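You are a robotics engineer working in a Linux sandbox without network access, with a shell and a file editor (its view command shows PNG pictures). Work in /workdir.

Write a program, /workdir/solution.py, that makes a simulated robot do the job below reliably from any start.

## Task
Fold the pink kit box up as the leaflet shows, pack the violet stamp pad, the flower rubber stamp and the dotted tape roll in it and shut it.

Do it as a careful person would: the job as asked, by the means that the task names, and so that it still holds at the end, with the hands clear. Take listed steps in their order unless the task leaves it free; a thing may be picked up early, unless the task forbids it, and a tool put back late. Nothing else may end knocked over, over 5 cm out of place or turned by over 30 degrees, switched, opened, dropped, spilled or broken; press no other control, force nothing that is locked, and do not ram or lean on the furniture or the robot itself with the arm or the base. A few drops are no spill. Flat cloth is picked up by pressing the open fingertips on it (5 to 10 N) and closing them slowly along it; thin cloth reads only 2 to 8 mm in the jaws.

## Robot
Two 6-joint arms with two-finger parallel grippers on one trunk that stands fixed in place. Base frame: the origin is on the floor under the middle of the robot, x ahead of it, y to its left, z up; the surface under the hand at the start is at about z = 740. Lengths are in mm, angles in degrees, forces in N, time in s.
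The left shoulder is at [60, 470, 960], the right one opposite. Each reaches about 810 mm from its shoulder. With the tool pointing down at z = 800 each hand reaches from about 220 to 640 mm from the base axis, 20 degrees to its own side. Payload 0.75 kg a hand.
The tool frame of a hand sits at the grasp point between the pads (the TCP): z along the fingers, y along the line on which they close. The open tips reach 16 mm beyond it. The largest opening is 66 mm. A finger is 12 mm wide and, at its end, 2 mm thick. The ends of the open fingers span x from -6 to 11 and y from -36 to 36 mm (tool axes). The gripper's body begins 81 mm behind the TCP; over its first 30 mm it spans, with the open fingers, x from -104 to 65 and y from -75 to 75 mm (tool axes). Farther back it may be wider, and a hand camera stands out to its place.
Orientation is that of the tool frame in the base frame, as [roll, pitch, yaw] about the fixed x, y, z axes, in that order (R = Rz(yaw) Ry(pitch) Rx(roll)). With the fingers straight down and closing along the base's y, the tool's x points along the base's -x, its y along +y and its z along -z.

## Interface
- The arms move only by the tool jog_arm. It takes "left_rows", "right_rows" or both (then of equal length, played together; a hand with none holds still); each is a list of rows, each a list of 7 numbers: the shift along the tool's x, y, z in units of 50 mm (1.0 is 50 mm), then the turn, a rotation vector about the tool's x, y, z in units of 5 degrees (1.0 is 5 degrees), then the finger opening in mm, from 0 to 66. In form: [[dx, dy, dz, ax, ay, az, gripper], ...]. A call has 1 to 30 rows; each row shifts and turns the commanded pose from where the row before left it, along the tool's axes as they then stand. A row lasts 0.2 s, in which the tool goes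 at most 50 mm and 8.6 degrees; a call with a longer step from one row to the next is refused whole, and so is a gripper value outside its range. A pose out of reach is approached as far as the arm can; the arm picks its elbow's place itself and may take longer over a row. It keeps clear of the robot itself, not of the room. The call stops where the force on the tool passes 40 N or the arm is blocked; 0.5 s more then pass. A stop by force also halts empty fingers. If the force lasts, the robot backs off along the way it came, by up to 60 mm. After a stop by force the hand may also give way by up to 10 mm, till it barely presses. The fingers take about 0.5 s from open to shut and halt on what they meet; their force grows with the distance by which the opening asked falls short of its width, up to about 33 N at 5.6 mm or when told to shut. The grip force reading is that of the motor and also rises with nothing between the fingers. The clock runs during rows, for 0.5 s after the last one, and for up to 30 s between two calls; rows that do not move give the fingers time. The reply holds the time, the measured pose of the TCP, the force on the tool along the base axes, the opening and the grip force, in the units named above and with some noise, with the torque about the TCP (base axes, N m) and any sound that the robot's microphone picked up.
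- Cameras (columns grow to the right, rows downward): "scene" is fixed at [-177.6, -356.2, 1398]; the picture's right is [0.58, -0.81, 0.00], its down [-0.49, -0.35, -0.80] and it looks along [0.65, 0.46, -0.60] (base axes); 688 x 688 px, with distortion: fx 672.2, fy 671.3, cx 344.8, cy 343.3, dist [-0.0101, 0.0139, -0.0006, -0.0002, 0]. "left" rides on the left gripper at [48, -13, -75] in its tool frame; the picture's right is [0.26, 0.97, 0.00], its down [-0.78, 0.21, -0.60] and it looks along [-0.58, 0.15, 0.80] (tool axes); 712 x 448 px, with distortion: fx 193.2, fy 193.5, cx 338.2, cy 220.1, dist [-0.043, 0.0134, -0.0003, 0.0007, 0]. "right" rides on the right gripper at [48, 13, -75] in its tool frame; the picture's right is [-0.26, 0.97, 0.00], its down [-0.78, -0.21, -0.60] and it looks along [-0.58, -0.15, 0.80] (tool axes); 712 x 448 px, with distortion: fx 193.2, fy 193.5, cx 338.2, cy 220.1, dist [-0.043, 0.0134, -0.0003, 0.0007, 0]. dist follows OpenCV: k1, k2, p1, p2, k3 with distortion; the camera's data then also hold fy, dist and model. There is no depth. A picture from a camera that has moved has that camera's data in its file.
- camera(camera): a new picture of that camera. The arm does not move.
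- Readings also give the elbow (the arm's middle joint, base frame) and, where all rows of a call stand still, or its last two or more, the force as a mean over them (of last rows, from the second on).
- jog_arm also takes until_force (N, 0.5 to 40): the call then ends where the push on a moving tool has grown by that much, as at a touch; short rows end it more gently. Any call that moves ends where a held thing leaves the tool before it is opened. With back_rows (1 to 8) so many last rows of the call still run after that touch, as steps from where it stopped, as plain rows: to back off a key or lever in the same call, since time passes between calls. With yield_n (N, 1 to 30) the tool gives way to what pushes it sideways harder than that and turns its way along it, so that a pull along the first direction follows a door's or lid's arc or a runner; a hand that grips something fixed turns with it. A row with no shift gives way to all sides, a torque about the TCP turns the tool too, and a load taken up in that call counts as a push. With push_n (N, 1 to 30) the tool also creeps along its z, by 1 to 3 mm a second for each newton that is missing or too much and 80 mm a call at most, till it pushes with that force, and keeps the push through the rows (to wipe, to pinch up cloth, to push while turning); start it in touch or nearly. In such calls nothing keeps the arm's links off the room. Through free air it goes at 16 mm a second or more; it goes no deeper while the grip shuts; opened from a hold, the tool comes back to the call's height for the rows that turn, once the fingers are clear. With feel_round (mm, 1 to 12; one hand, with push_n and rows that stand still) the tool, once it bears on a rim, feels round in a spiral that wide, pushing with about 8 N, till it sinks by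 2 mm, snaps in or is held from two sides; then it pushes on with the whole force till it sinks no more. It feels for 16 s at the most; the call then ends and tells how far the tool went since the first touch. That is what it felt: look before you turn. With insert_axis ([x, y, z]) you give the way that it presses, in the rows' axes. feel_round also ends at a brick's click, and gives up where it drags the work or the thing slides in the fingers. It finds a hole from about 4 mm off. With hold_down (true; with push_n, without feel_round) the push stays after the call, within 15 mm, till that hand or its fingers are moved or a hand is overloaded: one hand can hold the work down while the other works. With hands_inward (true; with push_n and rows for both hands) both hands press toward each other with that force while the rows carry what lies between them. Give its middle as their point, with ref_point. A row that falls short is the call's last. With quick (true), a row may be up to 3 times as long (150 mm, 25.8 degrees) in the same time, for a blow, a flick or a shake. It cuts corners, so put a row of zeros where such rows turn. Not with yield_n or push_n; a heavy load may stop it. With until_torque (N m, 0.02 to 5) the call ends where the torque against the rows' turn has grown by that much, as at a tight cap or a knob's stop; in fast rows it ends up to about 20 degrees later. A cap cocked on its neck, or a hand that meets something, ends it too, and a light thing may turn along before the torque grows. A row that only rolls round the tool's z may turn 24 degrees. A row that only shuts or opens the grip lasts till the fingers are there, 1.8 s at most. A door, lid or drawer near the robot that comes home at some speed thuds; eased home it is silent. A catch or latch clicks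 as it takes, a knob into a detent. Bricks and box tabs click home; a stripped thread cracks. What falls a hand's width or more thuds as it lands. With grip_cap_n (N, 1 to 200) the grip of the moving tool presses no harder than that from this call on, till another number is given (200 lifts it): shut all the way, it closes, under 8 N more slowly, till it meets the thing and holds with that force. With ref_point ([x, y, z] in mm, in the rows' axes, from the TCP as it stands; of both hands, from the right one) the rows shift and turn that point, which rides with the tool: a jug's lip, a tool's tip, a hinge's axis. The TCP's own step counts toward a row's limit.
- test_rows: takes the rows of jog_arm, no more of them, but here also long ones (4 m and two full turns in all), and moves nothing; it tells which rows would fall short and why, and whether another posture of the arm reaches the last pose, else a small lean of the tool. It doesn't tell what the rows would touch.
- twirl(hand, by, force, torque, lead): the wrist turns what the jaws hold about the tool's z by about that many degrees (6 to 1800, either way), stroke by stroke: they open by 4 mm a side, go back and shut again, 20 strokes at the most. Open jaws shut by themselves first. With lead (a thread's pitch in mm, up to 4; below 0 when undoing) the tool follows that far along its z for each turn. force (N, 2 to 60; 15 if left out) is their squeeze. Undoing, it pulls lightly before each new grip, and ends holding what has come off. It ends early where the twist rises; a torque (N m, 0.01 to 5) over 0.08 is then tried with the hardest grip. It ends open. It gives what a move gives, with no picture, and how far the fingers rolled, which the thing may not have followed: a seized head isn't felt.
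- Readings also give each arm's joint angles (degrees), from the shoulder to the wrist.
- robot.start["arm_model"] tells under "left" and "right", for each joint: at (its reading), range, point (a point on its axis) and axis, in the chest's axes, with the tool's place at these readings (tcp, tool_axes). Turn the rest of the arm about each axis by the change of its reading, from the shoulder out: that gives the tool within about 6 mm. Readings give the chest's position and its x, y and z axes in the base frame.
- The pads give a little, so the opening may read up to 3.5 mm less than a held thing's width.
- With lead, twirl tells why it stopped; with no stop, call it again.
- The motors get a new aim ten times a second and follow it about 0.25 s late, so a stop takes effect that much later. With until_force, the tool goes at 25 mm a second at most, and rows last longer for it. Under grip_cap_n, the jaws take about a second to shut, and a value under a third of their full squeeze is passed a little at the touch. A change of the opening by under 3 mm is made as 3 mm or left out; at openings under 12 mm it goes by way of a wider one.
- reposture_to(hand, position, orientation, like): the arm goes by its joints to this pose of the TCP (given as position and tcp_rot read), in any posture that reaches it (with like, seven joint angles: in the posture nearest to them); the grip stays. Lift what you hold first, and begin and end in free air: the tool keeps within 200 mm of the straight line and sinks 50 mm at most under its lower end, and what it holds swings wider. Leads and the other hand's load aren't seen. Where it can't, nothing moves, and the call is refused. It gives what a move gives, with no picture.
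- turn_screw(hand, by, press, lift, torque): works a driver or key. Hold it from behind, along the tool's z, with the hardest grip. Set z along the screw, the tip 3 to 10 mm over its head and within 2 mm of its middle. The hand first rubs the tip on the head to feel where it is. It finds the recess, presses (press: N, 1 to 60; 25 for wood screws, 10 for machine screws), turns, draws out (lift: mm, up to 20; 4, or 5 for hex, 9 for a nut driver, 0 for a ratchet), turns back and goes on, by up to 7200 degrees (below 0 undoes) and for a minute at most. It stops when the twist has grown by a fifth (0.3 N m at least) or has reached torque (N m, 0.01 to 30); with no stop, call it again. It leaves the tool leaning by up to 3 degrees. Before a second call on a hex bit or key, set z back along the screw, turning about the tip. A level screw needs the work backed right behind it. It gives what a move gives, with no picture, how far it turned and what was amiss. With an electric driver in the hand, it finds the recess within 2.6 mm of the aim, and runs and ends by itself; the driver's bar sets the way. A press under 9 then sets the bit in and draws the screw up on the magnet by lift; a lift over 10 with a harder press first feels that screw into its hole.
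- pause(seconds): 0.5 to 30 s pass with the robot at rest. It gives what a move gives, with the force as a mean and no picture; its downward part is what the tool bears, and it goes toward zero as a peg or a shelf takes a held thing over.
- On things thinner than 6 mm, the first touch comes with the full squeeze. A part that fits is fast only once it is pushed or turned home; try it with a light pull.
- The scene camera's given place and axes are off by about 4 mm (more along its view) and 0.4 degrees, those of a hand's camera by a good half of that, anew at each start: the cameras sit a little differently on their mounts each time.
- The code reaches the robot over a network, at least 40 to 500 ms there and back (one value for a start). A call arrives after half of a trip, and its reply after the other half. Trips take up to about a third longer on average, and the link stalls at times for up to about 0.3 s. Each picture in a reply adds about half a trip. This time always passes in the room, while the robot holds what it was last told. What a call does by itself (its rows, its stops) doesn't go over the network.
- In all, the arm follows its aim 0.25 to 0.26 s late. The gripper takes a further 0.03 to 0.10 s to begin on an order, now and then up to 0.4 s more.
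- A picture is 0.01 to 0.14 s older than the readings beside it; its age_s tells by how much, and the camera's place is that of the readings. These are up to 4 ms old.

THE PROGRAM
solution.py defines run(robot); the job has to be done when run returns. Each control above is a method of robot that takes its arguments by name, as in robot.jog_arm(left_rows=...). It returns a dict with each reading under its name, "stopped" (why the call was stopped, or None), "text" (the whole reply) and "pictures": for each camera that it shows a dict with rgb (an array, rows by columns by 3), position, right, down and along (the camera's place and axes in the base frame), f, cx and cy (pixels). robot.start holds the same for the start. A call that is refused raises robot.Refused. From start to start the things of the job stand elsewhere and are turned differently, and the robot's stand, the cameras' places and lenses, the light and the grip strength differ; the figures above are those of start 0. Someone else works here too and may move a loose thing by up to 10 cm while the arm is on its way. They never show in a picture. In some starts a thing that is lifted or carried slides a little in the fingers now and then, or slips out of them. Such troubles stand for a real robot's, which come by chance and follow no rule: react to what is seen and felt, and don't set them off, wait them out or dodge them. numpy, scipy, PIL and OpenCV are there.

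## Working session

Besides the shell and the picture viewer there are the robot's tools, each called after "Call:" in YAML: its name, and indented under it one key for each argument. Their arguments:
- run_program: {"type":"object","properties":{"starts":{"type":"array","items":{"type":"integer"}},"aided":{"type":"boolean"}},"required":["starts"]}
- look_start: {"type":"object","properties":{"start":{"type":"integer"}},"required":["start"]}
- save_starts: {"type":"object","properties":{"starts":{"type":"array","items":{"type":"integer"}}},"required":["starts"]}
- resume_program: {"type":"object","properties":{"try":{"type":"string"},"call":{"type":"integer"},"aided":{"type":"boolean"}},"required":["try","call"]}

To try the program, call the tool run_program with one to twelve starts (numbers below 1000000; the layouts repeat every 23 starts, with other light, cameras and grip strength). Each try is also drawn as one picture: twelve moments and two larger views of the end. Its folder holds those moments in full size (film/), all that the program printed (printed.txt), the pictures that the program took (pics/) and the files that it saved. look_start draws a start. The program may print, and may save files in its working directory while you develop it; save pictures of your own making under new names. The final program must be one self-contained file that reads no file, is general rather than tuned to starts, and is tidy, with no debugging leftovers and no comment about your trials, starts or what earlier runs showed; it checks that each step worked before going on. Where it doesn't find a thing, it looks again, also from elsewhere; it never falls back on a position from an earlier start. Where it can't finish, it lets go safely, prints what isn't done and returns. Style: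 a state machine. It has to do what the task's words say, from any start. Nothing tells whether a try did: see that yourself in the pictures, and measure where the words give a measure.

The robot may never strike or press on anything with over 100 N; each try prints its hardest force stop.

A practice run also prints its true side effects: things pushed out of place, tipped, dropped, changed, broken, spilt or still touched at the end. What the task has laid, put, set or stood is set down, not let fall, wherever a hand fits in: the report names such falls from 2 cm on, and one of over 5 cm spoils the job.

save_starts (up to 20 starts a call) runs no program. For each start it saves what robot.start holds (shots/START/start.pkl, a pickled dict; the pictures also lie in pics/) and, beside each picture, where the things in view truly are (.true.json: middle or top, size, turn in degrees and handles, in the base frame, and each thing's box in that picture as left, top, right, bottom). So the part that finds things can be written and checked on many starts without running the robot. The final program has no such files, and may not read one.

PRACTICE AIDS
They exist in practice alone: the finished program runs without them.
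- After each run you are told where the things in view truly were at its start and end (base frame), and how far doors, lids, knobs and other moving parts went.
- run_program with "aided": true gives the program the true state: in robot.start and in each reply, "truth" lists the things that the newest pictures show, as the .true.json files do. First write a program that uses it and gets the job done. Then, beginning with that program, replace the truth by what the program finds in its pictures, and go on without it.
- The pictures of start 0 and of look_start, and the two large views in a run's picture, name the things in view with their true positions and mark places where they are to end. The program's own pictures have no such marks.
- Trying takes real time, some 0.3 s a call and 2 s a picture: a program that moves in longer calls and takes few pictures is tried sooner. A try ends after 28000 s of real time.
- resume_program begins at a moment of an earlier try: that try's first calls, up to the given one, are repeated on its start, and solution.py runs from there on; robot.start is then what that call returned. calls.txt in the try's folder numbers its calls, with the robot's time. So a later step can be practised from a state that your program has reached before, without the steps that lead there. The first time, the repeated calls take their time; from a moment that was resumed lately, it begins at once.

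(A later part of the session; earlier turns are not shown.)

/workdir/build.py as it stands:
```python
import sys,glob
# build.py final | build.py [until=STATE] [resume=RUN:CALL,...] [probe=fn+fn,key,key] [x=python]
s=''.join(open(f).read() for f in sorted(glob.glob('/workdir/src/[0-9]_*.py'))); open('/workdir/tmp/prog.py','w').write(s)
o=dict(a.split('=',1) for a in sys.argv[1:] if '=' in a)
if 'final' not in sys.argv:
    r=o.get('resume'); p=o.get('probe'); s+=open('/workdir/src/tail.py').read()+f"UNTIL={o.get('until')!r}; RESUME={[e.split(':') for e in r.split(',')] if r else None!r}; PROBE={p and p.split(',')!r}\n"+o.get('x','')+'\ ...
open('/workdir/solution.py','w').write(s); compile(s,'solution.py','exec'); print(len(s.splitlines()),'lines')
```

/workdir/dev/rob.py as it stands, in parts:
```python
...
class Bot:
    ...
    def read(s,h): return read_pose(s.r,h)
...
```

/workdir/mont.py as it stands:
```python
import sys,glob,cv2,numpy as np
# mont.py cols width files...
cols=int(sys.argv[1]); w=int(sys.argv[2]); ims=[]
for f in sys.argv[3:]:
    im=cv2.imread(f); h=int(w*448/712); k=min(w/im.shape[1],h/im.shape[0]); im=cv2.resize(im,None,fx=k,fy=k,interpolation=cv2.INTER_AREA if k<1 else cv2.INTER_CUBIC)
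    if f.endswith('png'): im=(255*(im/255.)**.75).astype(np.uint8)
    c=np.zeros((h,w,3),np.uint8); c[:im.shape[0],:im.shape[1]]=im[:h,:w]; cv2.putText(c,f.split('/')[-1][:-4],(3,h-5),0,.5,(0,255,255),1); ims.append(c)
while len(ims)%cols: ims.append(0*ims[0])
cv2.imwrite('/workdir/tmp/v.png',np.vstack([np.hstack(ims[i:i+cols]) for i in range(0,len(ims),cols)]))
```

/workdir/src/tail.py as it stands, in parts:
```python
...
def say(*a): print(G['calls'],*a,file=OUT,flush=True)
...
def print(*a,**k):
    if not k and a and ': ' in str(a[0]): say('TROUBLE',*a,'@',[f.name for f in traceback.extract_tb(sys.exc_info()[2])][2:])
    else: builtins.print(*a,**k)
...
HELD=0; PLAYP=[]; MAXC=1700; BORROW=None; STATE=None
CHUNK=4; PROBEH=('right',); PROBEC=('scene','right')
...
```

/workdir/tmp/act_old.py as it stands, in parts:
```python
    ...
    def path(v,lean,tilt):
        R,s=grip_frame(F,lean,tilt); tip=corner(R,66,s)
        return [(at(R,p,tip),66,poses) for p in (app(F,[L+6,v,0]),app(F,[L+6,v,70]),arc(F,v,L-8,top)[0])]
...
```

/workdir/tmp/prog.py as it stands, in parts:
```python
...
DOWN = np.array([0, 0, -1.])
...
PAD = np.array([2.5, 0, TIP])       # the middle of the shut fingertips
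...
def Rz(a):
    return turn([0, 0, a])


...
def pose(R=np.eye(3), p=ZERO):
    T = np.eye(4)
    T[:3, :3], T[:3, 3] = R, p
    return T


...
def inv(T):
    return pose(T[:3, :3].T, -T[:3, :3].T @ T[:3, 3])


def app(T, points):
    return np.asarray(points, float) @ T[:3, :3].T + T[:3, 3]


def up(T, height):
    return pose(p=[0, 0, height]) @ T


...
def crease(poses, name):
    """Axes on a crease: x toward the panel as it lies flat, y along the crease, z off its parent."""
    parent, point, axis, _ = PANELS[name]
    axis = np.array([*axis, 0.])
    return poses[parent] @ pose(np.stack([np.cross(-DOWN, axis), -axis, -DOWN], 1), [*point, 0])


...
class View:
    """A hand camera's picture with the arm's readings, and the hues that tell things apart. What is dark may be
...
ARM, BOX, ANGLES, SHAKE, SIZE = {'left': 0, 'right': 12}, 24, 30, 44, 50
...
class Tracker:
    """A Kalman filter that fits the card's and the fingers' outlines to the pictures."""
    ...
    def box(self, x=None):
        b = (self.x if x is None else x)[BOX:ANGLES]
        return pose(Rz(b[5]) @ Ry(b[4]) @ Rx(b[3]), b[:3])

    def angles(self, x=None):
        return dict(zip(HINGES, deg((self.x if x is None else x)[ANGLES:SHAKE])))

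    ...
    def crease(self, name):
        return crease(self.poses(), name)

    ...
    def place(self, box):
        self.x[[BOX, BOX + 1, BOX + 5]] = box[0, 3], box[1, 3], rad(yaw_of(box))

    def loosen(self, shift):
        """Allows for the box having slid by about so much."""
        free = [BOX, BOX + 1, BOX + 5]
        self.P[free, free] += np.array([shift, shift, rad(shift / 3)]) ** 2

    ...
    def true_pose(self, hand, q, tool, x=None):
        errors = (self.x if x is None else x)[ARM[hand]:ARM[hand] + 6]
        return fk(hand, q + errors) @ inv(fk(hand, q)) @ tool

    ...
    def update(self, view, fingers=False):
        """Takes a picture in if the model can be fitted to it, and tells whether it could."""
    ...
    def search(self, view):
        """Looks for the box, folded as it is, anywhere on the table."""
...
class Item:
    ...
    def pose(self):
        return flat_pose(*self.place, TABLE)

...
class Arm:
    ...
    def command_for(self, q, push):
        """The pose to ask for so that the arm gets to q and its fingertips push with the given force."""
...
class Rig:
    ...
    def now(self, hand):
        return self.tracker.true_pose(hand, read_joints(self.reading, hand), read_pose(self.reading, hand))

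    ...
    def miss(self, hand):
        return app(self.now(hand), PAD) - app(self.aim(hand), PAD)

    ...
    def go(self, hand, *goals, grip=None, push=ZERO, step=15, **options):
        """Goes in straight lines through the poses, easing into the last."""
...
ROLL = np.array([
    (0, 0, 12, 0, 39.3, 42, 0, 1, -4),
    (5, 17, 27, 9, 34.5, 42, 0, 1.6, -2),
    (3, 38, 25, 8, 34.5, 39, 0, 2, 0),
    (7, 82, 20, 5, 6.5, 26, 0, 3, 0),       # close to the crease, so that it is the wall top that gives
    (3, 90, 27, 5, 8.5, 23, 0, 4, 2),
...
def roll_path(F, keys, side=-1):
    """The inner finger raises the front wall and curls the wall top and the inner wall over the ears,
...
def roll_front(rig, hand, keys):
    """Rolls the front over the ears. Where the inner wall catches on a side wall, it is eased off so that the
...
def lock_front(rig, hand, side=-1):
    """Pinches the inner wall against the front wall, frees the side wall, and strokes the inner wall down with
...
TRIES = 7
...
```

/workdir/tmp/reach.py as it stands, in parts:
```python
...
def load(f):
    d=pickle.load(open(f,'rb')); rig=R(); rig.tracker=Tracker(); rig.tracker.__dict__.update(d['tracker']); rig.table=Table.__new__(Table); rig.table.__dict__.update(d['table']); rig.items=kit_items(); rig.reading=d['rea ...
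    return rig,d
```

```bash
cd /workdir && cat > tmp/a2.py <<'EOF'
import pickle,glob,sys,re,numpy as np
sys.path.insert(0,'/workdir/tmp')
from prog import *
for run in sorted(glob.glob('/workdir/runs/07[689]_*')+glob.glob('/workdir/runs/08[03]_*')):
    try: L=pickle.load(open(run+'/log.pkl','rb')); txt=open(run+'/dev.txt').read()
    except Exception as e: continue
    m=re.search(r'(\d+) == fold the front',txt); n=re.search(r'(\d+) == raise the back',txt)
    if not m or not n: continue
    a,b=int(m.group(1)),int(n.group(1))
    U=[e for e in L if 'lens' in e and 'x' in e]
    idx=[i for i,e in enumerate(U) if a<e['call']<=b and e['hand']=='left']
    if not idx: continue
    i=idx[-1]; e=U[i+1]
    if not U[i]['truth'] or 'pink kit box' not in U[i]['truth'] or 'pink kit box' not in U[i+1]['truth']: continue
    t0,t1=U[i]['truth']['pink kit box'],U[i+1]['truth']['pink kit box']
    x1=e['x']; R=Rz(x1[BOX+5])[:2,:2]
    dt=R.T@(np.array(t1['centre'][:2])-t0['centre'][:2])
    out=[]
    for extra in 0,5:
        tr=Tracker(); tr.x,tr.P=e['x'].copy(),e['P'].copy(); tr.loosen(extra)
        pic=dict(e['lens'],rgb=cv2.imread(f'{run}/c{e["call"]:04d}.jpg')[...,::-1]); v=View('right',pic,e['r'],e['gains'],False)
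        F0=tr.crease('front wall'); h0=app(inv(F0)@tr.true_pose('right',v.q,v.tool),PAD)
        ok=tr.update(v); F=tr.crease('front wall'); h=app(inv(F)@tr.true_pose('right',v.q,v.tool),PAD)
        out+=[np.round(R.T@(tr.x-x1)[BOX:BOX+2],1),'hand',np.round(h-h0,1),round(v.fit,2),'wt%.0f'%tr.angles()['wall top'],'|']
    print(run[14:],e['call'],'true',np.round(dt,1),'wt',e['truth']['wall top']['now'],'|',*out)
EOF
python3 tmp/a2.py
```

```text
076_start40 437 true [-1. -0.] wt 9.8 | [1.9 2.2] hand [1.  2.1 2.1] 0.92 wt14 | [1.5 3.5] hand [1.9 3.1 2.5] 0.83 wt13 |
076_start41 422 true [-3.9 -1.3] wt 12.2 | [-0.   1.5] hand [-1.7  6.2  3.8] 1.02 wt9 | [0.  1.2] hand [-2.   9.3  3.6] 1.05 wt8 |
076_start42 480 true [-2. -2.] wt 8.7 | [2.7 3.3] hand [ 3.1 -0.4  1.1] 0.98 wt14 | [2.  4.5] hand [3.6 0.9 1.4] 0.95 wt14 |
076_start44 433 true [-4.9 -2.2] wt 10.7 | [-0.7  0.5] hand [-0.7  5.3  1.8] 0.92 wt13 | [-1.7  0.2] hand [-1.2  9.   1.2] 0.95 wt12 |
076_start45 452 true [-5.8 -3.4] wt 8.7 | [-0.8  0.7] hand [0.9 6.6 2.1] 0.88 wt12 | [-2.8  1.3] hand [0.8 9.3 1.8] 0.9 wt12 |
076_start54 450 true [-3.9 -1.2] wt 5.1 | [0.9 2.4] hand [2.1 2.5 1.3] 0.93 wt13 | [0.5 3.5] hand [2.6 2.9 1.6] 0.87 wt12 |
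076_start55 469 true [-3.  -1.1] wt 10.6 | [1.4 1.8] hand [-1.1  5.   2.7] 0.93 wt12 | [0.6 2. ] hand [-1.2  7.3  2.7] 0.9 wt12 |
076_start56 448 true [-2.9 -2.2] wt 7.4 | [-0.1  0.9] hand [-0.7  4.7  2.2] 0.92 wt13 | [-0.8  1.1] hand [-0.7  6.3  2.2] 0.91 wt13 |
076_start60 456 true [-1.9 -2.1] wt 12.4 | [1.2 1.5] hand [-0.8  3.8  2.5] 0.98 wt9 | [2.4 1.4] hand [-0.8  4.4  2.6] 1.01 wt9 |
080_start116 436 true [-1.9 -1.1] wt 9.3 | [1.7 3.2] hand [1.4 1.8 1. ] 1.01 wt13 | [2.2 3.9] hand [2.  4.2 1.6] 1.04 wt12 |
083_start127 444 true [-1.9 -4.1] wt 7.5 | [0.7 1.1] hand [-1.2  2.1  2.2] 0.92 wt14 | [1.7 1. ] hand [-1.2  2.8  2.2] 0.91 wt14 |
083_start130 508 true [0. 0.] wt 8.8 | [1.6 2.4] hand [3.4 0.6 1.4] 0.88 wt13 | [1.8 4.1] hand [4.2 0.5 1.8] 0.87 wt13 |
```

```bash
cd /workdir && python3 mont.py 2 700 runs/083_start127/v0444.jpg runs/076_start45/v0452.jpg runs/082_start127/pics/42[0-3]_right.png runs/082_start130/pics/49[0-9]_right.png; ls runs/082_start127/pics/4[0-4]*png runs/082_start130/pics/4[6-9]*png runs/082_start130/pics/5[01]*png
```

```text
runs/082_start127/pics/409_right.png
runs/082_start127/pics/411_right.png
runs/082_start127/pics/423_right.png
runs/082_start127/pics/439_right.png
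runs/082_start127/pics/441_right.png
runs/082_start127/pics/443_right.png
runs/082_start127/pics/446_right.png
runs/082_start130/pics/470_right.png
runs/082_start130/pics/486_right.png
runs/082_start130/pics/488_right.png
runs/082_start130/pics/499_right.png
runs/082_start130/pics/516_right.png
runs/082_start130/pics/518_right.png
```

View /workdir/tmp/v.png

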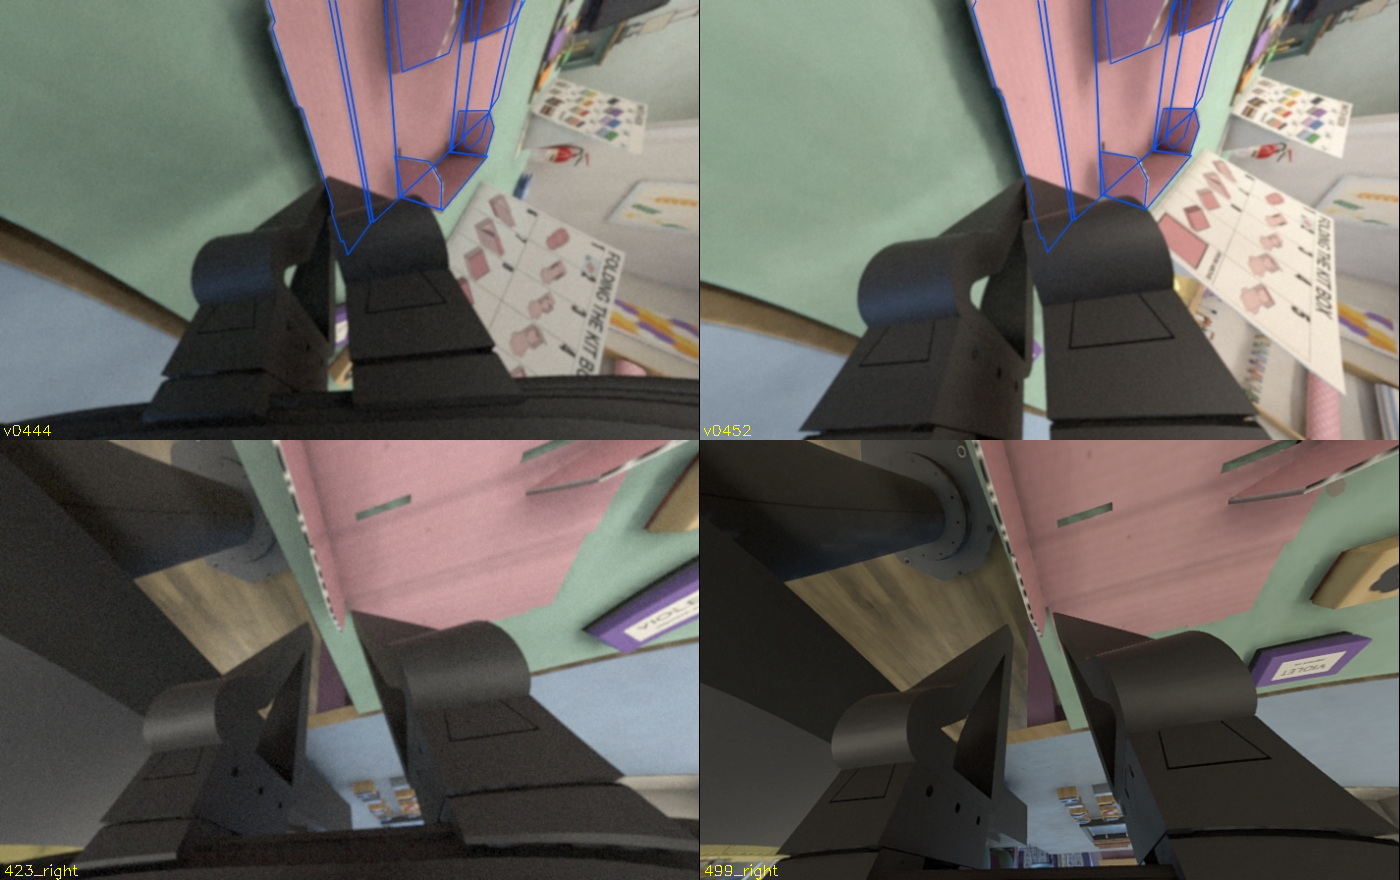

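```bash
cd /workdir && sed -n '385,450p' runs/082_start127/calls.txt | cut -c1-150 | grep -n "camera\|pause" ; ls runs/082_start127/pics/4[0-4]*png; ls runs/082_start127/pics/3[6-9]*png; cat runs/082_start127/pics/423_right.json | head -40 | tr -d '\n '; echo; python3 - <<'EOF'
import pickle
L=pickle.load(open('/workdir/runs/083_start127/log.pkl','rb'))
for e in L:
    if 'lens' in e and 425<e['call']<450: print(e['call'],e['hand'],e['lens']['position'],e['lens']['along'])
EOF
```

```text
3:387 1027.0 s camera
5:389 1031.9 s camera
7:391 1035.1 s camera
10:394 1039.6 s camera
22:406 1066.5 s pause
27:411 1074.6 s camera
29:413 1077.8 s camera
32:416 1085.9 s camera
38:422 1096.0 s camera
57:441 1145.4 s camera
59:443 1148.6 s camera
62:446 1158.3 s camera
runs/082_start127/pics/409_right.png
runs/082_start127/pics/411_right.png
runs/082_start127/pics/423_right.png
runs/082_start127/pics/439_right.png
runs/082_start127/pics/441_right.png
runs/082_start127/pics/443_right.png
runs/082_start127/pics/446_right.png
runs/082_start127/pics/362_left.png
runs/082_start127/pics/370_right.png
runs/082_start127/pics/384_left.png
runs/082_start127/pics/393_right.png
{"position":[302.2,-116.2,894.6],"right":[0.9584,-0.2792,0.0577],"down":[-0.2575,-0.7604,0.5963],"along":[-0.1226,-0.5864,-0.8008],"f":193.2,"cx":338.2,"cy":220.1,"fy":193.5,"dist":[-0.043,0.0134,-0.0003,0.0007,0],"model":"radial","age_s":0.045}
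432 right [359.  -90.1 973.4] [ 0.6225 -0.1828 -0.761 ]
432 right [ 357.2 -190.4  973.1] [ 0.6171 -0.1649 -0.7694]
435 left [315.7 -40.3 911.6] [-0.1297  0.2592 -0.9571]
444 right [ 341.7 -283.2  842.6] [ 0.5722  0.4186 -0.7053]
```

```bash
cd /workdir && sed -n '404,446p' runs/082_start127/calls.txt | cut -c1-60 | tr '\n' ';'; echo; ls runs/082_start127/pics/*png | wc -l; grep -c camera runs/082_start127/calls.txt; for n in 393 409 411 423 439 441 443 446; do python3 -c "
import json;d=json.load(open('runs/082_start127/pics/${n}_right.json'));print($n,d['position'],d['along'])"; done; ls runs/082_start127/pics/*png | tail -12; tail -3 runs/082_start127/calls.txt
```

```text
404 1057.3 s jog_arm;405 1059.7 s jog_arm;406 1066.5 s pause;407 1068.3 s jog_arm;408 1070.7 s jog_arm;409 1072.1 s jog_arm;410 1074.3 s jog_arm;411 1074.6 s camera;412 1077.5 s jog_arm;413 1077.8 s camera;414 1084.2 s jog_arm;415 1085.6 s jog_arm;416 1085.9 s camera;417 1088.3 s jog_arm;418 1089.7 s jog_arm;419 1090.7 s jog_arm;420 1094.1 s jog_arm;421 1095.7 s jog_arm;422 1096.0 s camera;423 1098.1 s jog_arm;424 1104.9 s jog_arm;425 1111.5 s jog_arm;426 1113.7 s jog_arm;427 1115.8 s jog_arm;428 1119.7 s jog_arm;429 1121.9 s jog_arm;430 1123.1 s jog_arm;431 1124.5 s jog_arm;432 1126.3 s jog_arm;433 1128.9 s jog_arm;434 1130.0 s jog_arm;435 1132.7 s jog_arm;436 1135.0 s jog_arm;437 1136.5 s jog_arm;438 1141.9 s jog_arm;439 1143.1 s jog_arm;440 1145.1 s jog_arm;441 1145.4 s camera;442 1148.3 s jog_arm;443 1148.6 s camera;444 1156.7 s jog_arm;445 1158.0 s jog_arm;446 1158.3 s camera;
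123
120
393 [472.6, -213.4, 893.1] [0.1727, 0.5565, -0.8126]
409 [405.0, -66.6, 973.4] [-0.1195, -0.5974, -0.793]
411 [405.1, -66.1, 977.3] [-0.1075, -0.5962, -0.7957]
423 [302.2, -116.2, 894.6] [-0.1226, -0.5864, -0.8008]
439 [407.3, -67.3, 972.8] [-0.1163, -0.6045, -0.788]
441 [357.3, -93.9, 974.0] [0.6133, -0.1979, -0.7647]
443 [353.6, -197.3, 976.1] [0.6143, -0.1884, -0.7663]
446 [339.7, -196.8, 844.0] [0.6077, -0.137, -0.7822]
runs/082_start127/pics/868_right.png
runs/082_start127/pics/891_right.png
runs/082_start127/pics/893_right.png
runs/082_start127/pics/896_left.png
runs/082_start127/pics/904_right.png
runs/082_start127/pics/918_left.png
runs/082_start127/pics/921_left.png
runs/082_start127/pics/927_right.png
runs/082_start127/pics/949_right.png
runs/082_start127/pics/951_right.png
runs/082_start127/pics/955_left.png
runs/082_start127/pics/961_right.png
928 2163.2 s jog_arm
929 2164.8 s jog_arm
930 2170.2 s jog_arm
```

```bash
cd /workdir && python3 - <<'EOF'
import json,glob,os,numpy as np
for run in sorted(glob.glob('runs/082_*')):
    fs=sorted(glob.glob(run+'/pics/*_right.json'),key=lambda f:int(os.path.basename(f).split('_')[0]))
    for f in fs:
        d=json.load(open(f)); a=d['along']; p=d['position']
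        if a[0]>.4 and a[1]>.3 and 825<p[2]<860 and p[1]<-200: print(f,p,a); break
EOF
```

```text
runs/082_start124/pics/523_right.json [345.1, -282.8, 849.4] [0.6157, 0.3776, -0.6916]
runs/082_start125/pics/502_right.json [333.8, -289.6, 849.2] [0.5934, 0.4112, -0.6919]
runs/082_start126/pics/541_right.json [349.3, -305.5, 846.4] [0.6445, 0.3681, -0.6702]
runs/082_start127/pics/475_right.json [331.1, -293.1, 842.8] [0.5865, 0.4029, -0.7026]
runs/082_start128/pics/813_right.json [339.0, -281.2, 854.4] [0.5806, 0.4252, -0.6943]
runs/082_start129/pics/484_right.json [335.8, -293.7, 843.1] [0.6259, 0.3755, -0.6835]
runs/082_start131/pics/516_right.json [341.4, -279.8, 843.2] [0.5591, 0.4661, -0.6857]
runs/082_start132/pics/533_right.json [348.3, -287.8, 853.4] [0.5988, 0.3798, -0.7051]
runs/082_start133/pics/500_right.json [360.1, -290.1, 853.2] [0.6134, 0.364, -0.7008]
runs/082_start134/pics/502_right.json [343.3, -290.8, 852.0] [0.5652, 0.4353, -0.7007]
runs/082_start135/pics/513_right.json [342.4, -290.8, 854.6] [0.5725, 0.4194, -0.7045]
```

```bash
cd /workdir && cat runs/084_start127/dev.txt | cut -c1-170; sed -n '1,75p' src/1_geometry.py | grep -n "WALL\|HALF\|PAD\|TIP\|DEPTH\|ear\|inner\|top" | head -30
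```

```text
406 resumed
409 borrowed bw=0 fw=0 iw=13 lbe=88 lfe=88 ls=89 lw=0 l=-0 rbe=88 rfe=76 wt=6
410 OFF [-6.4 -3.6 -1.6] [-0.3  0.4 -0.5] [[-0.1, 1.0, 0.0], [-1.0, -0.1, -0.0], [-0.0, -0.0, 1.0]]
413  P 4 fw=6 iw=23 lfe=88 ls=89 rfe=76 wt=14 r:F[-2, -5, -5]m[0, -2, -2]g0
415  P 8 fw=27 iw=27 lfe=88 ls=89 rfe=76 rs=84 wt=17 r:F[0, -3, -6]m[0, -3, -1]g0
417  P 12 fw=58 iw=22 lfe=88 ls=89 rfe=81 rs=79 wt=14 r:F[-6, -7, 4]m[0, -2, -2]g0
419  P 16 fw=88 iw=15 lfe=90 ls=89 rfe=89 rs=78 wt=9 r:F[-6, -8, 4]m[-1, -1, -3]g0
421  P 20 fw=91 iw=15 lfe=103 ls=89 rfe=93 rs=78 wt=12 r:F[-7, -13, 3]m[1, -7, -5]g0
423  P 24 fw=92 iw=16 lfe=115 ls=89 rfe=96 rs=78 wt=17 r:F[-7, -19, 7]m[5, -11, -4]g0
425  P 28 fw=92 iw=18 lfe=128 ls=89 rfe=98 rs=79 wt=39 r:F[-10, -20, 17]m[6, -14, -2]g0
427  P 32 fw=76 iw=15 lfe=89 ls=90 rfe=86 rs=79 wt=20 r:F[7, 4, -4]m[-4, -2, -6]g0
429  P 36 fw=83 iw=15 lfe=89 ls=90 rfe=88 rs=79 wt=19 r:F[6, 6, -2]m[-3, 0, -3]g36
431  P 40 fw=91 iw=26 lfe=107 ls=90 rfe=97 rs=80 wt=41 r:F[-8, -10, 8]m[-4, -2, -3]g35
433  P 44 fw=91 iw=32 lfe=108 ls=90 rfe=98 rs=83 wt=56 r:F[-9, -12, 14]m[-4, -3, -2]g35
435  P 48 fw=91 iw=34 lfe=108 ls=90 rfe=98 rs=84 wt=60 r:F[-12, -14, 19]m[-3, -4, 0]g35
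437  P 52 fw=91 iw=41 lfe=101 ls=90 rfe=98 rs=86 wt=62 r:F[-8, -8, 17]m[-1, -2, 1]g36
439  P 56 fw=87 iw=36 lfe=89 ls=90 rfe=89 rs=89 wt=90 r:F[-5, -4, 6]m[-2, -6, -8]g39
441  P 60 fw=87 iw=33 lfe=89 ls=90 rfe=89 rs=89 wt=90 r:F[-4, -4, 6]m[-1, -7, -7]g42
443  P 4 fw=88 iw=35 lfe=90 ls=90 rfe=90 rs=90 wt=96 r:F[-5, -5, 6]m[-2, -2, -5]g39
445  P 8 fw=88 iw=39 lfe=90 ls=90 rfe=90 rs=90 wt=97 r:F[-5, -5, 5]m[-2, 0, -4]g37
447  P 4 fw=89 iw=61 lfe=90 ls=90 rfe=90 rs=90 wt=97 r:F[-1, 2, 5]m[-2, 0, -3]g27
449  P 8 fw=89 iw=62 lfe=90 ls=90 rfe=90 rs=90 wt=97 r:F[8, 10, -4]m[-3, 1, -2]g26
451  P 4 fw=90 iw=109 lfe=90 ls=90 rfe=90 rs=88 wt=71 r:F[4, 5, -2]m[-2, -6, -3]g8
453  P 8 fw=90 iw=109 lfe=90 ls=90 rfe=90 rs=88 wt=71 r:F[6, 7, -7]m[-2, -3, -5]g8
455  P 12 fw=90 iw=109 lfe=90 ls=90 rfe=90 rs=88 wt=72 r:F[7, 10, -7]m[-4, -1, -7]g8
457  P 16 fw=90 iw=108 lfe=90 ls=90 rfe=90 rs=88 wt=72 r:F[7, 11, -8]m[-5, -1, -8]g8
459  P 4 fw=90 iw=108 lfe=90 ls=90 rfe=90 rs=88 wt=72 r:F[-2, 1, 10]m[-4, -1, -4]g8
461  P 8 fw=90 iw=108 lfe=90 ls=90 rfe=90 rs=88 wt=72 r:F[-2, 0, 14]m[-5, -1, -4]g8
465  P 4 fw=90 iw=108 lfe=90 ls=90 rfe=90 rs=88 wt=72 r:F[-2, 1, 14]m[-4, -1, -4]g8
467  P 8 fw=90 iw=108 lfe=90 ls=90 rfe=90 rs=88 wt=72 r:F[-1, 1, 14]m[-4, -1, -4]g8
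468 heard: click, click
469  P 4 fw=90 iw=100 lfe=90 ls=90 rfe=90 rs=89 wt=80 r:F[0, 3, 13]m[-5, -2, -8]g9
471  P 8 fw=90 iw=100 lfe=90 ls=90 rfe=90 rs=89 wt=80 r:F[2, 4, 21]m[-5, -2, -8]g9
473  P 12 fw=90 iw=100 lfe=90 ls=90 rfe=90 rs=89 wt=80 r:F[3, 5, 21]m[-5, -1, -8]g9
476  P 4 fw=90 iw=99 lfe=90 ls=90 rfe=90 rs=89 wt=80 r:F[-2, -5, 13]m[3, -4, 1]g65
478  P 8 fw=90 iw=99 lfe=90 ls=90 rfe=90 rs=89 wt=80 r:F[-2, -4, 12]m[3, -4, 1]g65
480  P 4 fw=90 iw=99 lfe=90 ls=90 rfe=90 rs=89 wt=80 r:F[-1, 1, -5]m[0, -2, -5]g66
482  P 8 fw=90 iw=99 lfe=90 ls=90 rfe=90 rs=89 wt=80 r:F[0, 0, -5]m[0, -4, -5]g66
32:TIP = 16.9                          # from the TCP to the fingertips
33:PAD = np.array([2.5, 0, TIP])       # the middle of the shut fingertips
```

```bash
cd /workdir && cat > tmp/x2.py <<'EOF'
def trial(rig):
    global clasp, travel
    arm=rig.arms['left']; arm.grip=0; arm.push=DOWN*18; arm.command=arm.command_for(arm.goal,arm.push); rig.holder='left'; rig.arms['right'].grip=0
    F=rig.tracker.crease('front wall'); want=pose(p=F[:3,0]*12)@roll_path(F,ROLL)[0][0]; now=G['first']
    d=app(now,PAD)-app(want,PAD)
    rig.tracker.place(pose(p=d*[1,1,0]+F[:3,0]*SHIFT)@rig.tracker.box())
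    for _ in range(3):
        rig.go('right',up(now,25)@pose(),step=8,free=True); rig.go('right',pose(p=F[:3,0]*SHIFT)@now,step=8,free=True)
    say('OFF',np.round(F[:3,:3].T@d,1),'shift',SHIFT,np.round(rig.miss('right'),1))
    keep=clasp,travel; clasp=travel=lambda *a:None; rig.see=lambda *a:None
    try: roll_front(rig,'right',ROLL)
    finally: clasp,travel=keep; del rig.see
    lock_front(rig,'right')
_Arm=Arm
def first_pose(rig): G['first']=rig.now('right')
STATES={'trial':(lambda rig:(first_pose(rig),trial(rig)),)}; TRIES=1; BORROW='trial'; HELD=2; CHUNK=4; PROBEC=('scene',); SHIFT=0
PLAYP=[('roll_front+lock_front','front,wall top,inner,side')]
EOF
python3 build.py resume=083_start127:406 "x=$(cat tmp/x2.py)"
```

```text
2240 lines
```

Call:
resume_program:
  try: "082_start127"
  call: 423
  aided: true

```text
start 127: the program ran to its end; ended at 1169 s after 41 calls; force stops 0; side effects: none; picture: runs/085_start127/film.png
truly, at the start (base frame, mm): pink kit box middle [485.0, 144.0, 741.0], turned 18.0 degrees; violet stamp pad middle [501.0, -151.0, 748.0], turned 145.0 degrees; pink kit box inside top [484.0, 146.0, 743.0], turned 18.0 degrees; flower rubber stamp middle [326.0, -60.0, 749.0], turned -150.0 degrees; dotted tape roll middle [603.0, -151.0, 749.0], turned 173.0 degrees; pink kit box left side middle [374.0, 108.0, 741.0], turned to 0.0 degrees (shut 90.0, open 0.0); pink kit box left back ear middle [345.0, 199.0, 741.0], turned to 0.0 degrees (shut 90.0, open 0.0); pink kit box left front ear middle [404.0, 16.0, 741.0], turned to -0.0 degrees (shut 90.0, open 0.0); pink kit box left lid wing middle [326.0, 293.0, 741.0], turned to 0.0 degrees (shut 90.0, open 0.0); pink kit box back wall middle [455.0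, 236.0, 741.0], turned to -0.0 degrees (shut 90.0, open 0.0); pink kit box inner wall middle [531.0, 0.0, 741.0], turned to -0.0 degrees (shut 90.0, open 0.0); pink kit box wall top middle [523.0, 26.0, 741.0], turned to -0.0 degrees (shut 90.0, open 0.0); pink kit box front wall middle [514.0, 52.0, 741.0], turned to -0.0 degrees (shut 90.0, open 0.0); pink kit box lid middle [427.0, 322.0, 741.0], turned to -0.0 degrees (shut 90.0, open 0.0); pink kit box right side middle [595.0, 180.0, 741.0], turned to 0.0 degrees (shut 90.0, open 0.0); pink kit box right back ear middle [565.0, 271.0, 741.0], turned to 0.0 degrees (shut 90.0, open 0.0)
truly, at the end (base frame, mm): pink kit box middle [405.0, -46.0, 741.0], turned -4.0 degrees; violet stamp pad middle [552.0, -281.0, 748.0], turned 45.0 degrees; pink kit box inside top [405.0, -44.0, 743.0], turned -4.0 degrees; flower rubber stamp middle [536.0, -189.0, 749.0], turned 90.0 degrees; dotted tape roll middle [603.0, -151.0, 749.0], turned 173.0 degrees; spacing quad middle [293.0, -579.0, 749.0], turned -90.0 degrees; poster letter h middle [215.0, -579.0, 752.0], turned -90.0 degrees; pink kit box lid flap middle [422.0, 227.0, 742.0], turned to 0.0 degrees (shut 90.0, open 0.0); poster letter n middle [371.0, -645.0, 752.0], turned -90.0 degrees; pink kit box left lid wing middle [311.0, 151.0, 742.0], turned to 0.1 degrees (shut 90.0, open 0.0); pink kit box wall top middle [400.0, -114.0, 791.0], turned to 76.7 degrees (shut 90.0, open 0.0); red swatch pad middle [345.0, 680.0, 752.0], turned -90.0 degrees; pink kit box left front ear middle [338.0, -110.0, 767.0], turned to 89.6 degrees (shut 90.0, open 0.0); pink kit box front wall middle [400.0, -117.0, 766.0], turned to 89.6 degrees (shut 90.0, open 0.0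); pink kit box lid middle [417.0, 141.0, 742.0], turned to -0.0 degrees (shut 90.0, open 0.0); pink kit box inner wall middle [401.0, -110.0, 768.0], turned to 102.2 degrees (shut 90.0, open 0.0)
truly, parts that move: pink kit box left side turns from 90 (shut) to 0 (open) degrees: 0 at the start, 0 to 89.7 on the way, 88.6 at the end; pink kit box left back ear turns from 90 (shut) to 0 (open) degrees: 0 at the start, 0 to 87.7 on the way, 87.5 at the end; pink kit box left front ear turns from 90 (shut) to 0 (open) degrees: -0 at the start, -0 to 93.2 on the way, 89.6 at the end; pink kit box left lid wing turns from 90 (shut) to 0 (open) degrees: 0 at the start, 0 to 0.1 on the way, 0.1 at the end; pink kit box back wall turns from 90 (shut) to 0 (open) degrees: -0 at the start, -0.1 to 0.1 on the way, 0 at the end; pink kit box inner wall turns from 90 (shut) to 0 (open) degrees: -0 at the start, -0 to 109.8 on the way, 102.2 at the end; pink kit box wall top turns from 90 (shut) to 0 (open) degrees: -0 at the start, -0 to 86.5 on the way, 76.7 at the end; pink kit box front wall turns from 90 (shut) to 0 (open) degrees: -0 at the start, -0 to 90.6 on the way, 89.6 at the end
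The box is folded, packed and shut.
```

```bash
cd /workdir; cat runs/$(ls runs | tail -1)/dev.txt | cut -c1-170
```

```text
406 resumed
409 borrowed bw=0 fw=0 iw=13 lbe=88 lfe=88 ls=89 lw=0 l=-0 rbe=88 rfe=76 wt=6
415 OFF [-5.7 -6.  -1.3] shift 0 [ 2.8  1.  -0.8]
417  Q roll_front fw=0 iw=13 lfe=88 ls=89 rfe=76 wt=6 [398, -67] r:F[4, 3, -6]m[-1, 0, 1] g0.0
420  Q roll_front fw=91 iw=54 lfe=93 ls=90 rfe=94 rs=86 wt=63 [403, -58] r:F[-2, -4, 6]m[0, -6, -3] g45.2
422  Q roll_front fw=87 iw=55 lfe=89 ls=90 rfe=89 rs=89 wt=83 [403, -58] r:F[-3, -5, 4]m[-1, -1, -2] g34.2
424  Q lock_front fw=88 iw=75 lfe=90 ls=90 rfe=90 rs=89 wt=86 [403, -59] r:F[1, 4, -1]m[-3, 0, -1] g25.6
426  Q lock_front fw=90 iw=110 lfe=90 ls=90 rfe=90 rs=88 wt=70 [402, -61] r:F[6, 11, -2]m[-5, 0, -5] g8.0
428  Q lock_front fw=90 iw=110 lfe=90 ls=89 rfe=90 rs=88 wt=70 [402, -61] r:F[-3, 0, 12]m[-5, 0, -2] g8.0
430  Q lock_front fw=90 iw=110 lfe=90 ls=89 rfe=90 rs=88 wt=70 [402, -61] l:F[5, -8, -8]m[3, 3, 0] g8.0
432  Q lock_front fw=90 iw=110 lfe=90 ls=89 rfe=90 rs=88 wt=71 [402, -61] l:F[4, -5, -5]m[6, 0, 6] g8.0
434  Q lock_front fw=90 iw=110 lfe=90 ls=89 rfe=90 rs=88 wt=71 [402, -61] l:F[1, 0, -6]m[4, 2, 1] g8.0
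436  Q lock_front fw=90 iw=103 lfe=90 ls=89 rfe=90 rs=89 wt=77 [403, -63] r:F[-1, 1, 18]m[-6, -1, -8] g9.0
438  Q lock_front fw=90 iw=103 lfe=90 ls=89 rfe=90 rs=89 wt=77 [403, -63] r:F[4, 5, 7]m[0, 0, 0] g8.8
440  Q lock_front fw=90 iw=102 lfe=90 ls=89 rfe=90 rs=89 wt=77 [405, -46] r:F[2, -2, 10]m[1, -5, 0] g65.6
442  Q lock_front fw=90 iw=102 lfe=90 ls=89 rfe=90 rs=89 wt=77 [405, -46] r:F[1, 0, -5]m[-1, -3, -4] g66.0
```

```bash
cd /workdir && cat > tmp/t.sh <<'EOF'
#!/bin/bash
# usage: t.sh 'extra python'
cd /workdir && python3 build.py resume=083_start127:406 "x=$(cat tmp/x2.py)
$1" >/dev/null
EOF
chmod +x tmp/t.sh; cat > tmp/q.sh <<'EOF'
#!/bin/bash
cd /workdir; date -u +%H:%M; grep -v "l:F\|resumed\|borrowed" runs/$(ls runs | tail -1)/dev.txt | sed 's/ Q roll_front/ R/;s/ Q lock_front/ L/;s/, /,/g' | cut -c1-150
EOF
chmod +x tmp/q.sh; tmp/t.sh 'SHIFT=0; ROLL[9:,1]=84'
```

```text
(no output)
```

Call:
resume_program:
  try: "082_start127"
  call: 423
  aided: true

```text
start 127: the program ran to its end; ended at 1168 s after 41 calls; force stops 0; side effects: none; picture: runs/086_start127/film.png
truly, at the start (base frame, mm): pink kit box middle [485.0, 144.0, 741.0], turned 18.0 degrees; violet stamp pad middle [501.0, -151.0, 748.0], turned 145.0 degrees; pink kit box inside top [484.0, 146.0, 743.0], turned 18.0 degrees; flower rubber stamp middle [326.0, -60.0, 749.0], turned -150.0 degrees; dotted tape roll middle [603.0, -151.0, 749.0], turned 173.0 degrees; pink kit box left side middle [374.0, 108.0, 741.0], turned to 0.0 degrees (shut 90.0, open 0.0); pink kit box left back ear middle [345.0, 199.0, 741.0], turned to 0.0 degrees (shut 90.0, open 0.0); pink kit box left front ear middle [404.0, 16.0, 741.0], turned to -0.0 degrees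 (shut 90.0, open 0.0); pink kit box left lid wing middle [326.0, 293.0, 741.0], turned to 0.0 degrees (shut 90.0, open 0.0); pink kit box back wall middle [455.0, 236.0, 741.0], turned to -0.0 degrees (shut 90.0, open 0.0); pink kit box inner wall middle [531.0, 0.0, 741.0], turned to -0.0 degrees (shut 90.0, open 0.0); pink kit box wall top middle [523.0, 26.0, 741.0], turned to -0.0 degrees (shut 90.0, open 0.0); pink kit box front wall middle [514.0, 52.0, 741.0], turned to -0.0 degrees (shut 90.0, open 0.0); pink kit box lid middle [427.0, 322.0, 741.0], turned to -0.0 degrees (shut 90.0, open 0.0); pink kit box right side middle [595.0, 180.0, 741.0], turned to 0.0 degrees (shut 90.0, open 0.0); pink kit box right back ear middle [565.0, 271.0, 741.0], turned to 0.0 degrees (shut 90.0, open 0.0)
truly, at the end (base frame, mm): pink kit box middle [406.0, -47.0, 742.0], turned -4.0 degrees; violet stamp pad middle [552.0, -281.0, 748.0], turned 45.0 degrees; pink kit box inside top [406.0, -45.0, 743.0], turned -4.0 degrees; flower rubber stamp middle [536.0, -189.0, 749.0], turned 90.0 degrees; dotted tape roll middle [603.0, -151.0, 749.0], turned 173.0 degrees; spacing quad middle [293.0, -579.0, 749.0], turned -90.0 degrees; poster letter h middle [215.0, -579.0, 752.0], turned -90.0 degrees; pink kit box lid flap middle [424.0, 226.0, 742.0], turned to 0.0 degrees (shut 90.0, open 0.0); poster letter n middle [371.0, -645.0, 752.0], turned -90.0 degrees; pink kit box left lid wing middle [313.0, 150.0, 742.0], turned to 0.1 degrees (shut 90.0, open 0.0); pink kit box wall top middle [401.0, -115.0, 791.0], turned to 80.4 degrees (shut 90.0, open 0.0); red swatch pad middle [345.0, 680.0, 752.0], turned -90.0 degrees; pink kit box left front ear middle [339.0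, -111.0, 766.0], turned to 89.6 degrees (shut 90.0, open 0.0); pink kit box front wall middle [401.0, -119.0, 766.0], turned to 89.5 degrees (shut 90.0, open 0.0); pink kit box inner wall middle [402.0, -112.0, 768.0], turned to 98.6 degrees (shut 90.0, open 0.0); spine bar middle [401.0, 680.0, 751.0], turned -90.0 degrees
truly, parts that move: pink kit box left side turns from 90 (shut) to 0 (open) degrees: 0 at the start, 0 to 90 on the way, 89.6 at the end; pink kit box left back ear turns from 90 (shut) to 0 (open) degrees: 0 at the start, 0 to 87.7 on the way, 87.5 at the end; pink kit box left front ear turns from 90 (shut) to 0 (open) degrees: -0 at the start, -0 to 91 on the way, 89.6 at the end; pink kit box left lid wing turns from 90 (shut) to 0 (open) degrees: 0 at the start, 0 to 0.1 on the way, 0.1 at the end; pink kit box back wall turns from 90 (shut) to 0 (open) degrees: -0 at the start, -0.2 to -0 on the way, 0 at the end; pink kit box inner wall turns from 90 (shut) to 0 (open) degrees: -0 at the start, -0 to 108.6 on the way, 98.6 at the end; pink kit box wall top turns from 90 (shut) to 0 (open) degrees: -0 at the start, -0 to 97.7 on the way, 80.4 at the end; pink kit box front wall turns from 90 (shut) to 0 (open) degrees: -0 at the start, -0 to 90.5 on the way, 89.5 at the end
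The box is folded, packed and shut.
```

```bash
cd /workdir && tmp/q.sh; tmp/t.sh 'SHIFT=12; ROLL[9:,1]=84'
```

```text
18:22
415 OFF [-5.7 -6.  -1.3] shift 0 [ 2.4 -0.1 -0.8]
417  R fw=0 iw=13 lfe=88 ls=89 rfe=76 wt=6 [398,-67] r:F[4,3,-6]m[-2,1,0] g0.0
420  R fw=90 iw=25 lfe=91 ls=89 rfe=93 rs=89 wt=88 [403,-58] r:F[-6,-6,4]m[-2,-6,-4] g43.8
422  R fw=90 iw=31 lfe=90 ls=90 rfe=91 rs=90 wt=98 [403,-59] r:F[-4,-5,7]m[0,1,1] g35.6
424  L fw=90 iw=59 lfe=90 ls=90 rfe=90 rs=90 wt=98 [403,-59] r:F[4,7,2]m[-1,2,3] g25.6
426  L fw=90 iw=108 lfe=90 ls=90 rfe=90 rs=88 wt=72 [402,-60] r:F[7,9,-6]m[-2,0,-2] g8.4
428  L fw=90 iw=108 lfe=90 ls=90 rfe=90 rs=88 wt=72 [402,-60] r:F[-1,2,18]m[-2,0,2] g8.4
435 heard: click,click
436  L fw=90 iw=100 lfe=90 ls=90 rfe=90 rs=89 wt=81 [403,-63] r:F[2,4,18]m[-5,-2,-8] g9.0
438  L fw=90 iw=100 lfe=90 ls=90 rfe=90 rs=89 wt=81 [403,-63] r:F[5,6,7]m[0,0,0] g8.8
440  L fw=90 iw=99 lfe=90 ls=90 rfe=90 rs=89 wt=80 [406,-47] r:F[2,1,10]m[1,-6,0] g64.8
442  L fw=90 iw=99 lfe=90 ls=90 rfe=90 rs=89 wt=80 [406,-47] r:F[0,1,-5]m[0,-4,-3] g65.6
```

Call:
resume_program:
  try: "082_start127"
  call: 423
  aided: true

```text
start 127: the program ran to its end; ended at 1169 s after 41 calls; force stops 0; side effects: none; picture: runs/087_start127/film.png
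truly, at the start (base frame, mm): pink kit box middle [485.0, 144.0, 741.0], turned 18.0 degrees; violet stamp pad middle [501.0, -151.0, 748.0], turned 145.0 degrees; pink kit box inside top [484.0, 146.0, 743.0], turned 18.0 degrees; flower rubber stamp middle [326.0, -60.0, 749.0], turned -150.0 degrees; dotted tape roll middle [603.0, -151.0, 749.0], turned 173.0 degrees; pink kit box left side middle [374.0, 108.0, 741.0], turned to 0.0 degrees (shut 90.0, open 0.0); pink kit box left back ear middle [345.0, 199.0, 741.0], turned to 0.0 degrees (shut 90.0, open 0.0); pink kit box left front ear middle [404.0, 16.0, 741.0], turned to -0.0 degrees (shut 90.0, open 0.0); pink kit box left lid wing middle [326.0, 293.0, 741.0], turned to 0.0 degrees (shut 90.0, open 0.0); pink kit box back wall middle [455.0, 236.0, 741.0], turned to -0.0 degrees (shut 90.0, open 0.0); pink kit box inner wall middle [531.0, 0.0, 741.0], turned to -0.0 degrees (shut 90.0, open 0.0); pink kit box wall top middle [523.0, 26.0, 741.0], turned to -0.0 degrees (shut 90.0, open 0.0); pink kit box front wall middle [514.0, 52.0, 741.0], turned to -0.0 degrees (shut 90.0, open 0.0); pink kit box lid middle [427.0, 322.0, 741.0], turned to -0.0 degrees (shut 90.0, open 0.0); pink kit box right side middle [595.0, 180.0, 741.0], turned to 0.0 degrees (shut 90.0, open 0.0); pink kit box right back ear middle [565.0, 271.0, 741.0], turned to 0.0 degrees (shut 90.0, open 0.0)
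truly, at the end (base frame, mm): pink kit box middle [400.0, -57.0, 742.0], turned -3.0 degrees; violet stamp pad middle [552.0, -281.0, 748.0], turned 45.0 degrees; pink kit box inside top [400.0, -55.0, 743.0], turned -3.0 degrees; flower rubber stamp middle [536.0, -189.0, 749.0], turned 90.0 degrees; dotted tape roll middle [603.0, -151.0, 749.0], turned 173.0 degrees; spacing quad middle [293.0, -579.0, 749.0], turned -90.0 degrees; poster letter h middle [215.0, -579.0, 752.0], turned -90.0 degrees; pink kit box lid flap middle [417.0, 217.0, 742.0], turned to 0.0 degrees (shut 90.0, open 0.0); poster letter n middle [371.0, -645.0, 752.0], turned -90.0 degrees; pink kit box wall top middle [396.0, -125.0, 791.0], turned to 80.3 degrees (shut 90.0, open 0.0); pink kit box left front ear middle [334.0, -121.0, 766.0], turned to 89.6 degrees (shut 90.0, open 0.0); pink kit box left lid wing middle [306.0, 140.0, 742.0], turned to 0.1 degrees (shut 90.0, open 0.0); pink kit box front wall middle [396.0, -128.0, 766.0], turned to 89.5 degrees (shut 90.0, open 0.0); red swatch pad middle [345.0, 680.0, 752.0], turned -90.0 degrees; pink kit box inner wall middle [396.0, -121.0, 768.0], turned to 98.8 degrees (shut 90.0, open 0.0); spine bar middle [401.0, 680.0, 751.0], turned -90.0 degrees
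truly, parts that move: pink kit box left side turns from 90 (shut) to 0 (open) degrees: 0 at the start, 0 to 90 on the way, 89.6 at the end; pink kit box left back ear turns from 90 (shut) to 0 (open) degrees: 0 at the start, 0 to 87.7 on the way, 87.5 at the end; pink kit box left front ear turns from 90 (shut) to 0 (open) degrees: -0 at the start, -0 to 91.3 on the way, 89.6 at the end; pink kit box left lid wing turns from 90 (shut) to 0 (open) degrees: 0 at the start, 0 to 0.1 on the way, 0.1 at the end; pink kit box back wall turns from 90 (shut) to 0 (open) degrees: -0 at the start, -0.6 to -0 on the way, -0 at the end; pink kit box inner wall turns from 90 (shut) to 0 (open) degrees: -0 at the start, -0 to 108.4 on the way, 98.8 at the end; pink kit box wall top turns from 90 (shut) to 0 (open) degrees: -0 at the start, -0 to 97.7 on the way, 80.3 at the end; pink kit box front wall turns from 90 (shut) to 0 (open) degrees: -0 at the start, -0 to 90.6 on the way, 89.5 at the end
The box is folded, packed and shut.
```

```bash
cd /workdir && tmp/q.sh
```

```text
18:25
415 OFF [-5.7 -6.  -1.3] shift 12 [ 0.2  1.3 -0.4]
417  R fw=0 iw=13 lfe=88 ls=89 rfe=76 wt=6 [398,-67] r:F[0,0,-4]m[6,1,1] g0.0
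420  R fw=91 iw=26 lfe=91 ls=89 rfe=94 rs=89 wt=84 [399,-64] r:F[-7,-6,6]m[2,-4,-1] g42.2
422  R fw=90 iw=31 lfe=90 ls=90 rfe=90 rs=90 wt=98 [399,-64] r:F[-3,-2,7]m[4,4,3] g35.2
424  L fw=90 iw=60 lfe=90 ls=90 rfe=90 rs=90 wt=97 [399,-64] r:F[7,11,-2]m[3,7,5] g25.6
426  L fw=90 iw=108 lfe=90 ls=90 rfe=90 rs=88 wt=72 [398,-67] r:F[9,14,-2]m[0,6,0] g8.2
428  L fw=90 iw=108 lfe=90 ls=90 rfe=90 rs=88 wt=72 [398,-67] r:F[-2,3,16]m[0,5,4] g8.2
435 heard: click,click
436  L fw=90 iw=100 lfe=90 ls=90 rfe=90 rs=89 wt=81 [396,-72] r:F[3,6,15]m[-2,0,-8] g8.8
438  L fw=90 iw=100 lfe=90 ls=90 rfe=90 rs=89 wt=81 [397,-72] r:F[-6,-6,3]m[3,0,0] g8.8
440  L fw=90 iw=99 lfe=90 ls=90 rfe=90 rs=89 wt=80 [400,-57] r:F[-4,-6,4]m[4,-2,0] g65.8
442  L fw=90 iw=99 lfe=90 ls=90 rfe=90 rs=89 wt=80 [400,-57] r:F[1,2,-4]m[2,-2,-1] g66.0
```

```bash
cd /workdir; tmp/t.sh 'SHIFT=-4; ROLL[9:,1]=82'
```

```text
(no output)
```

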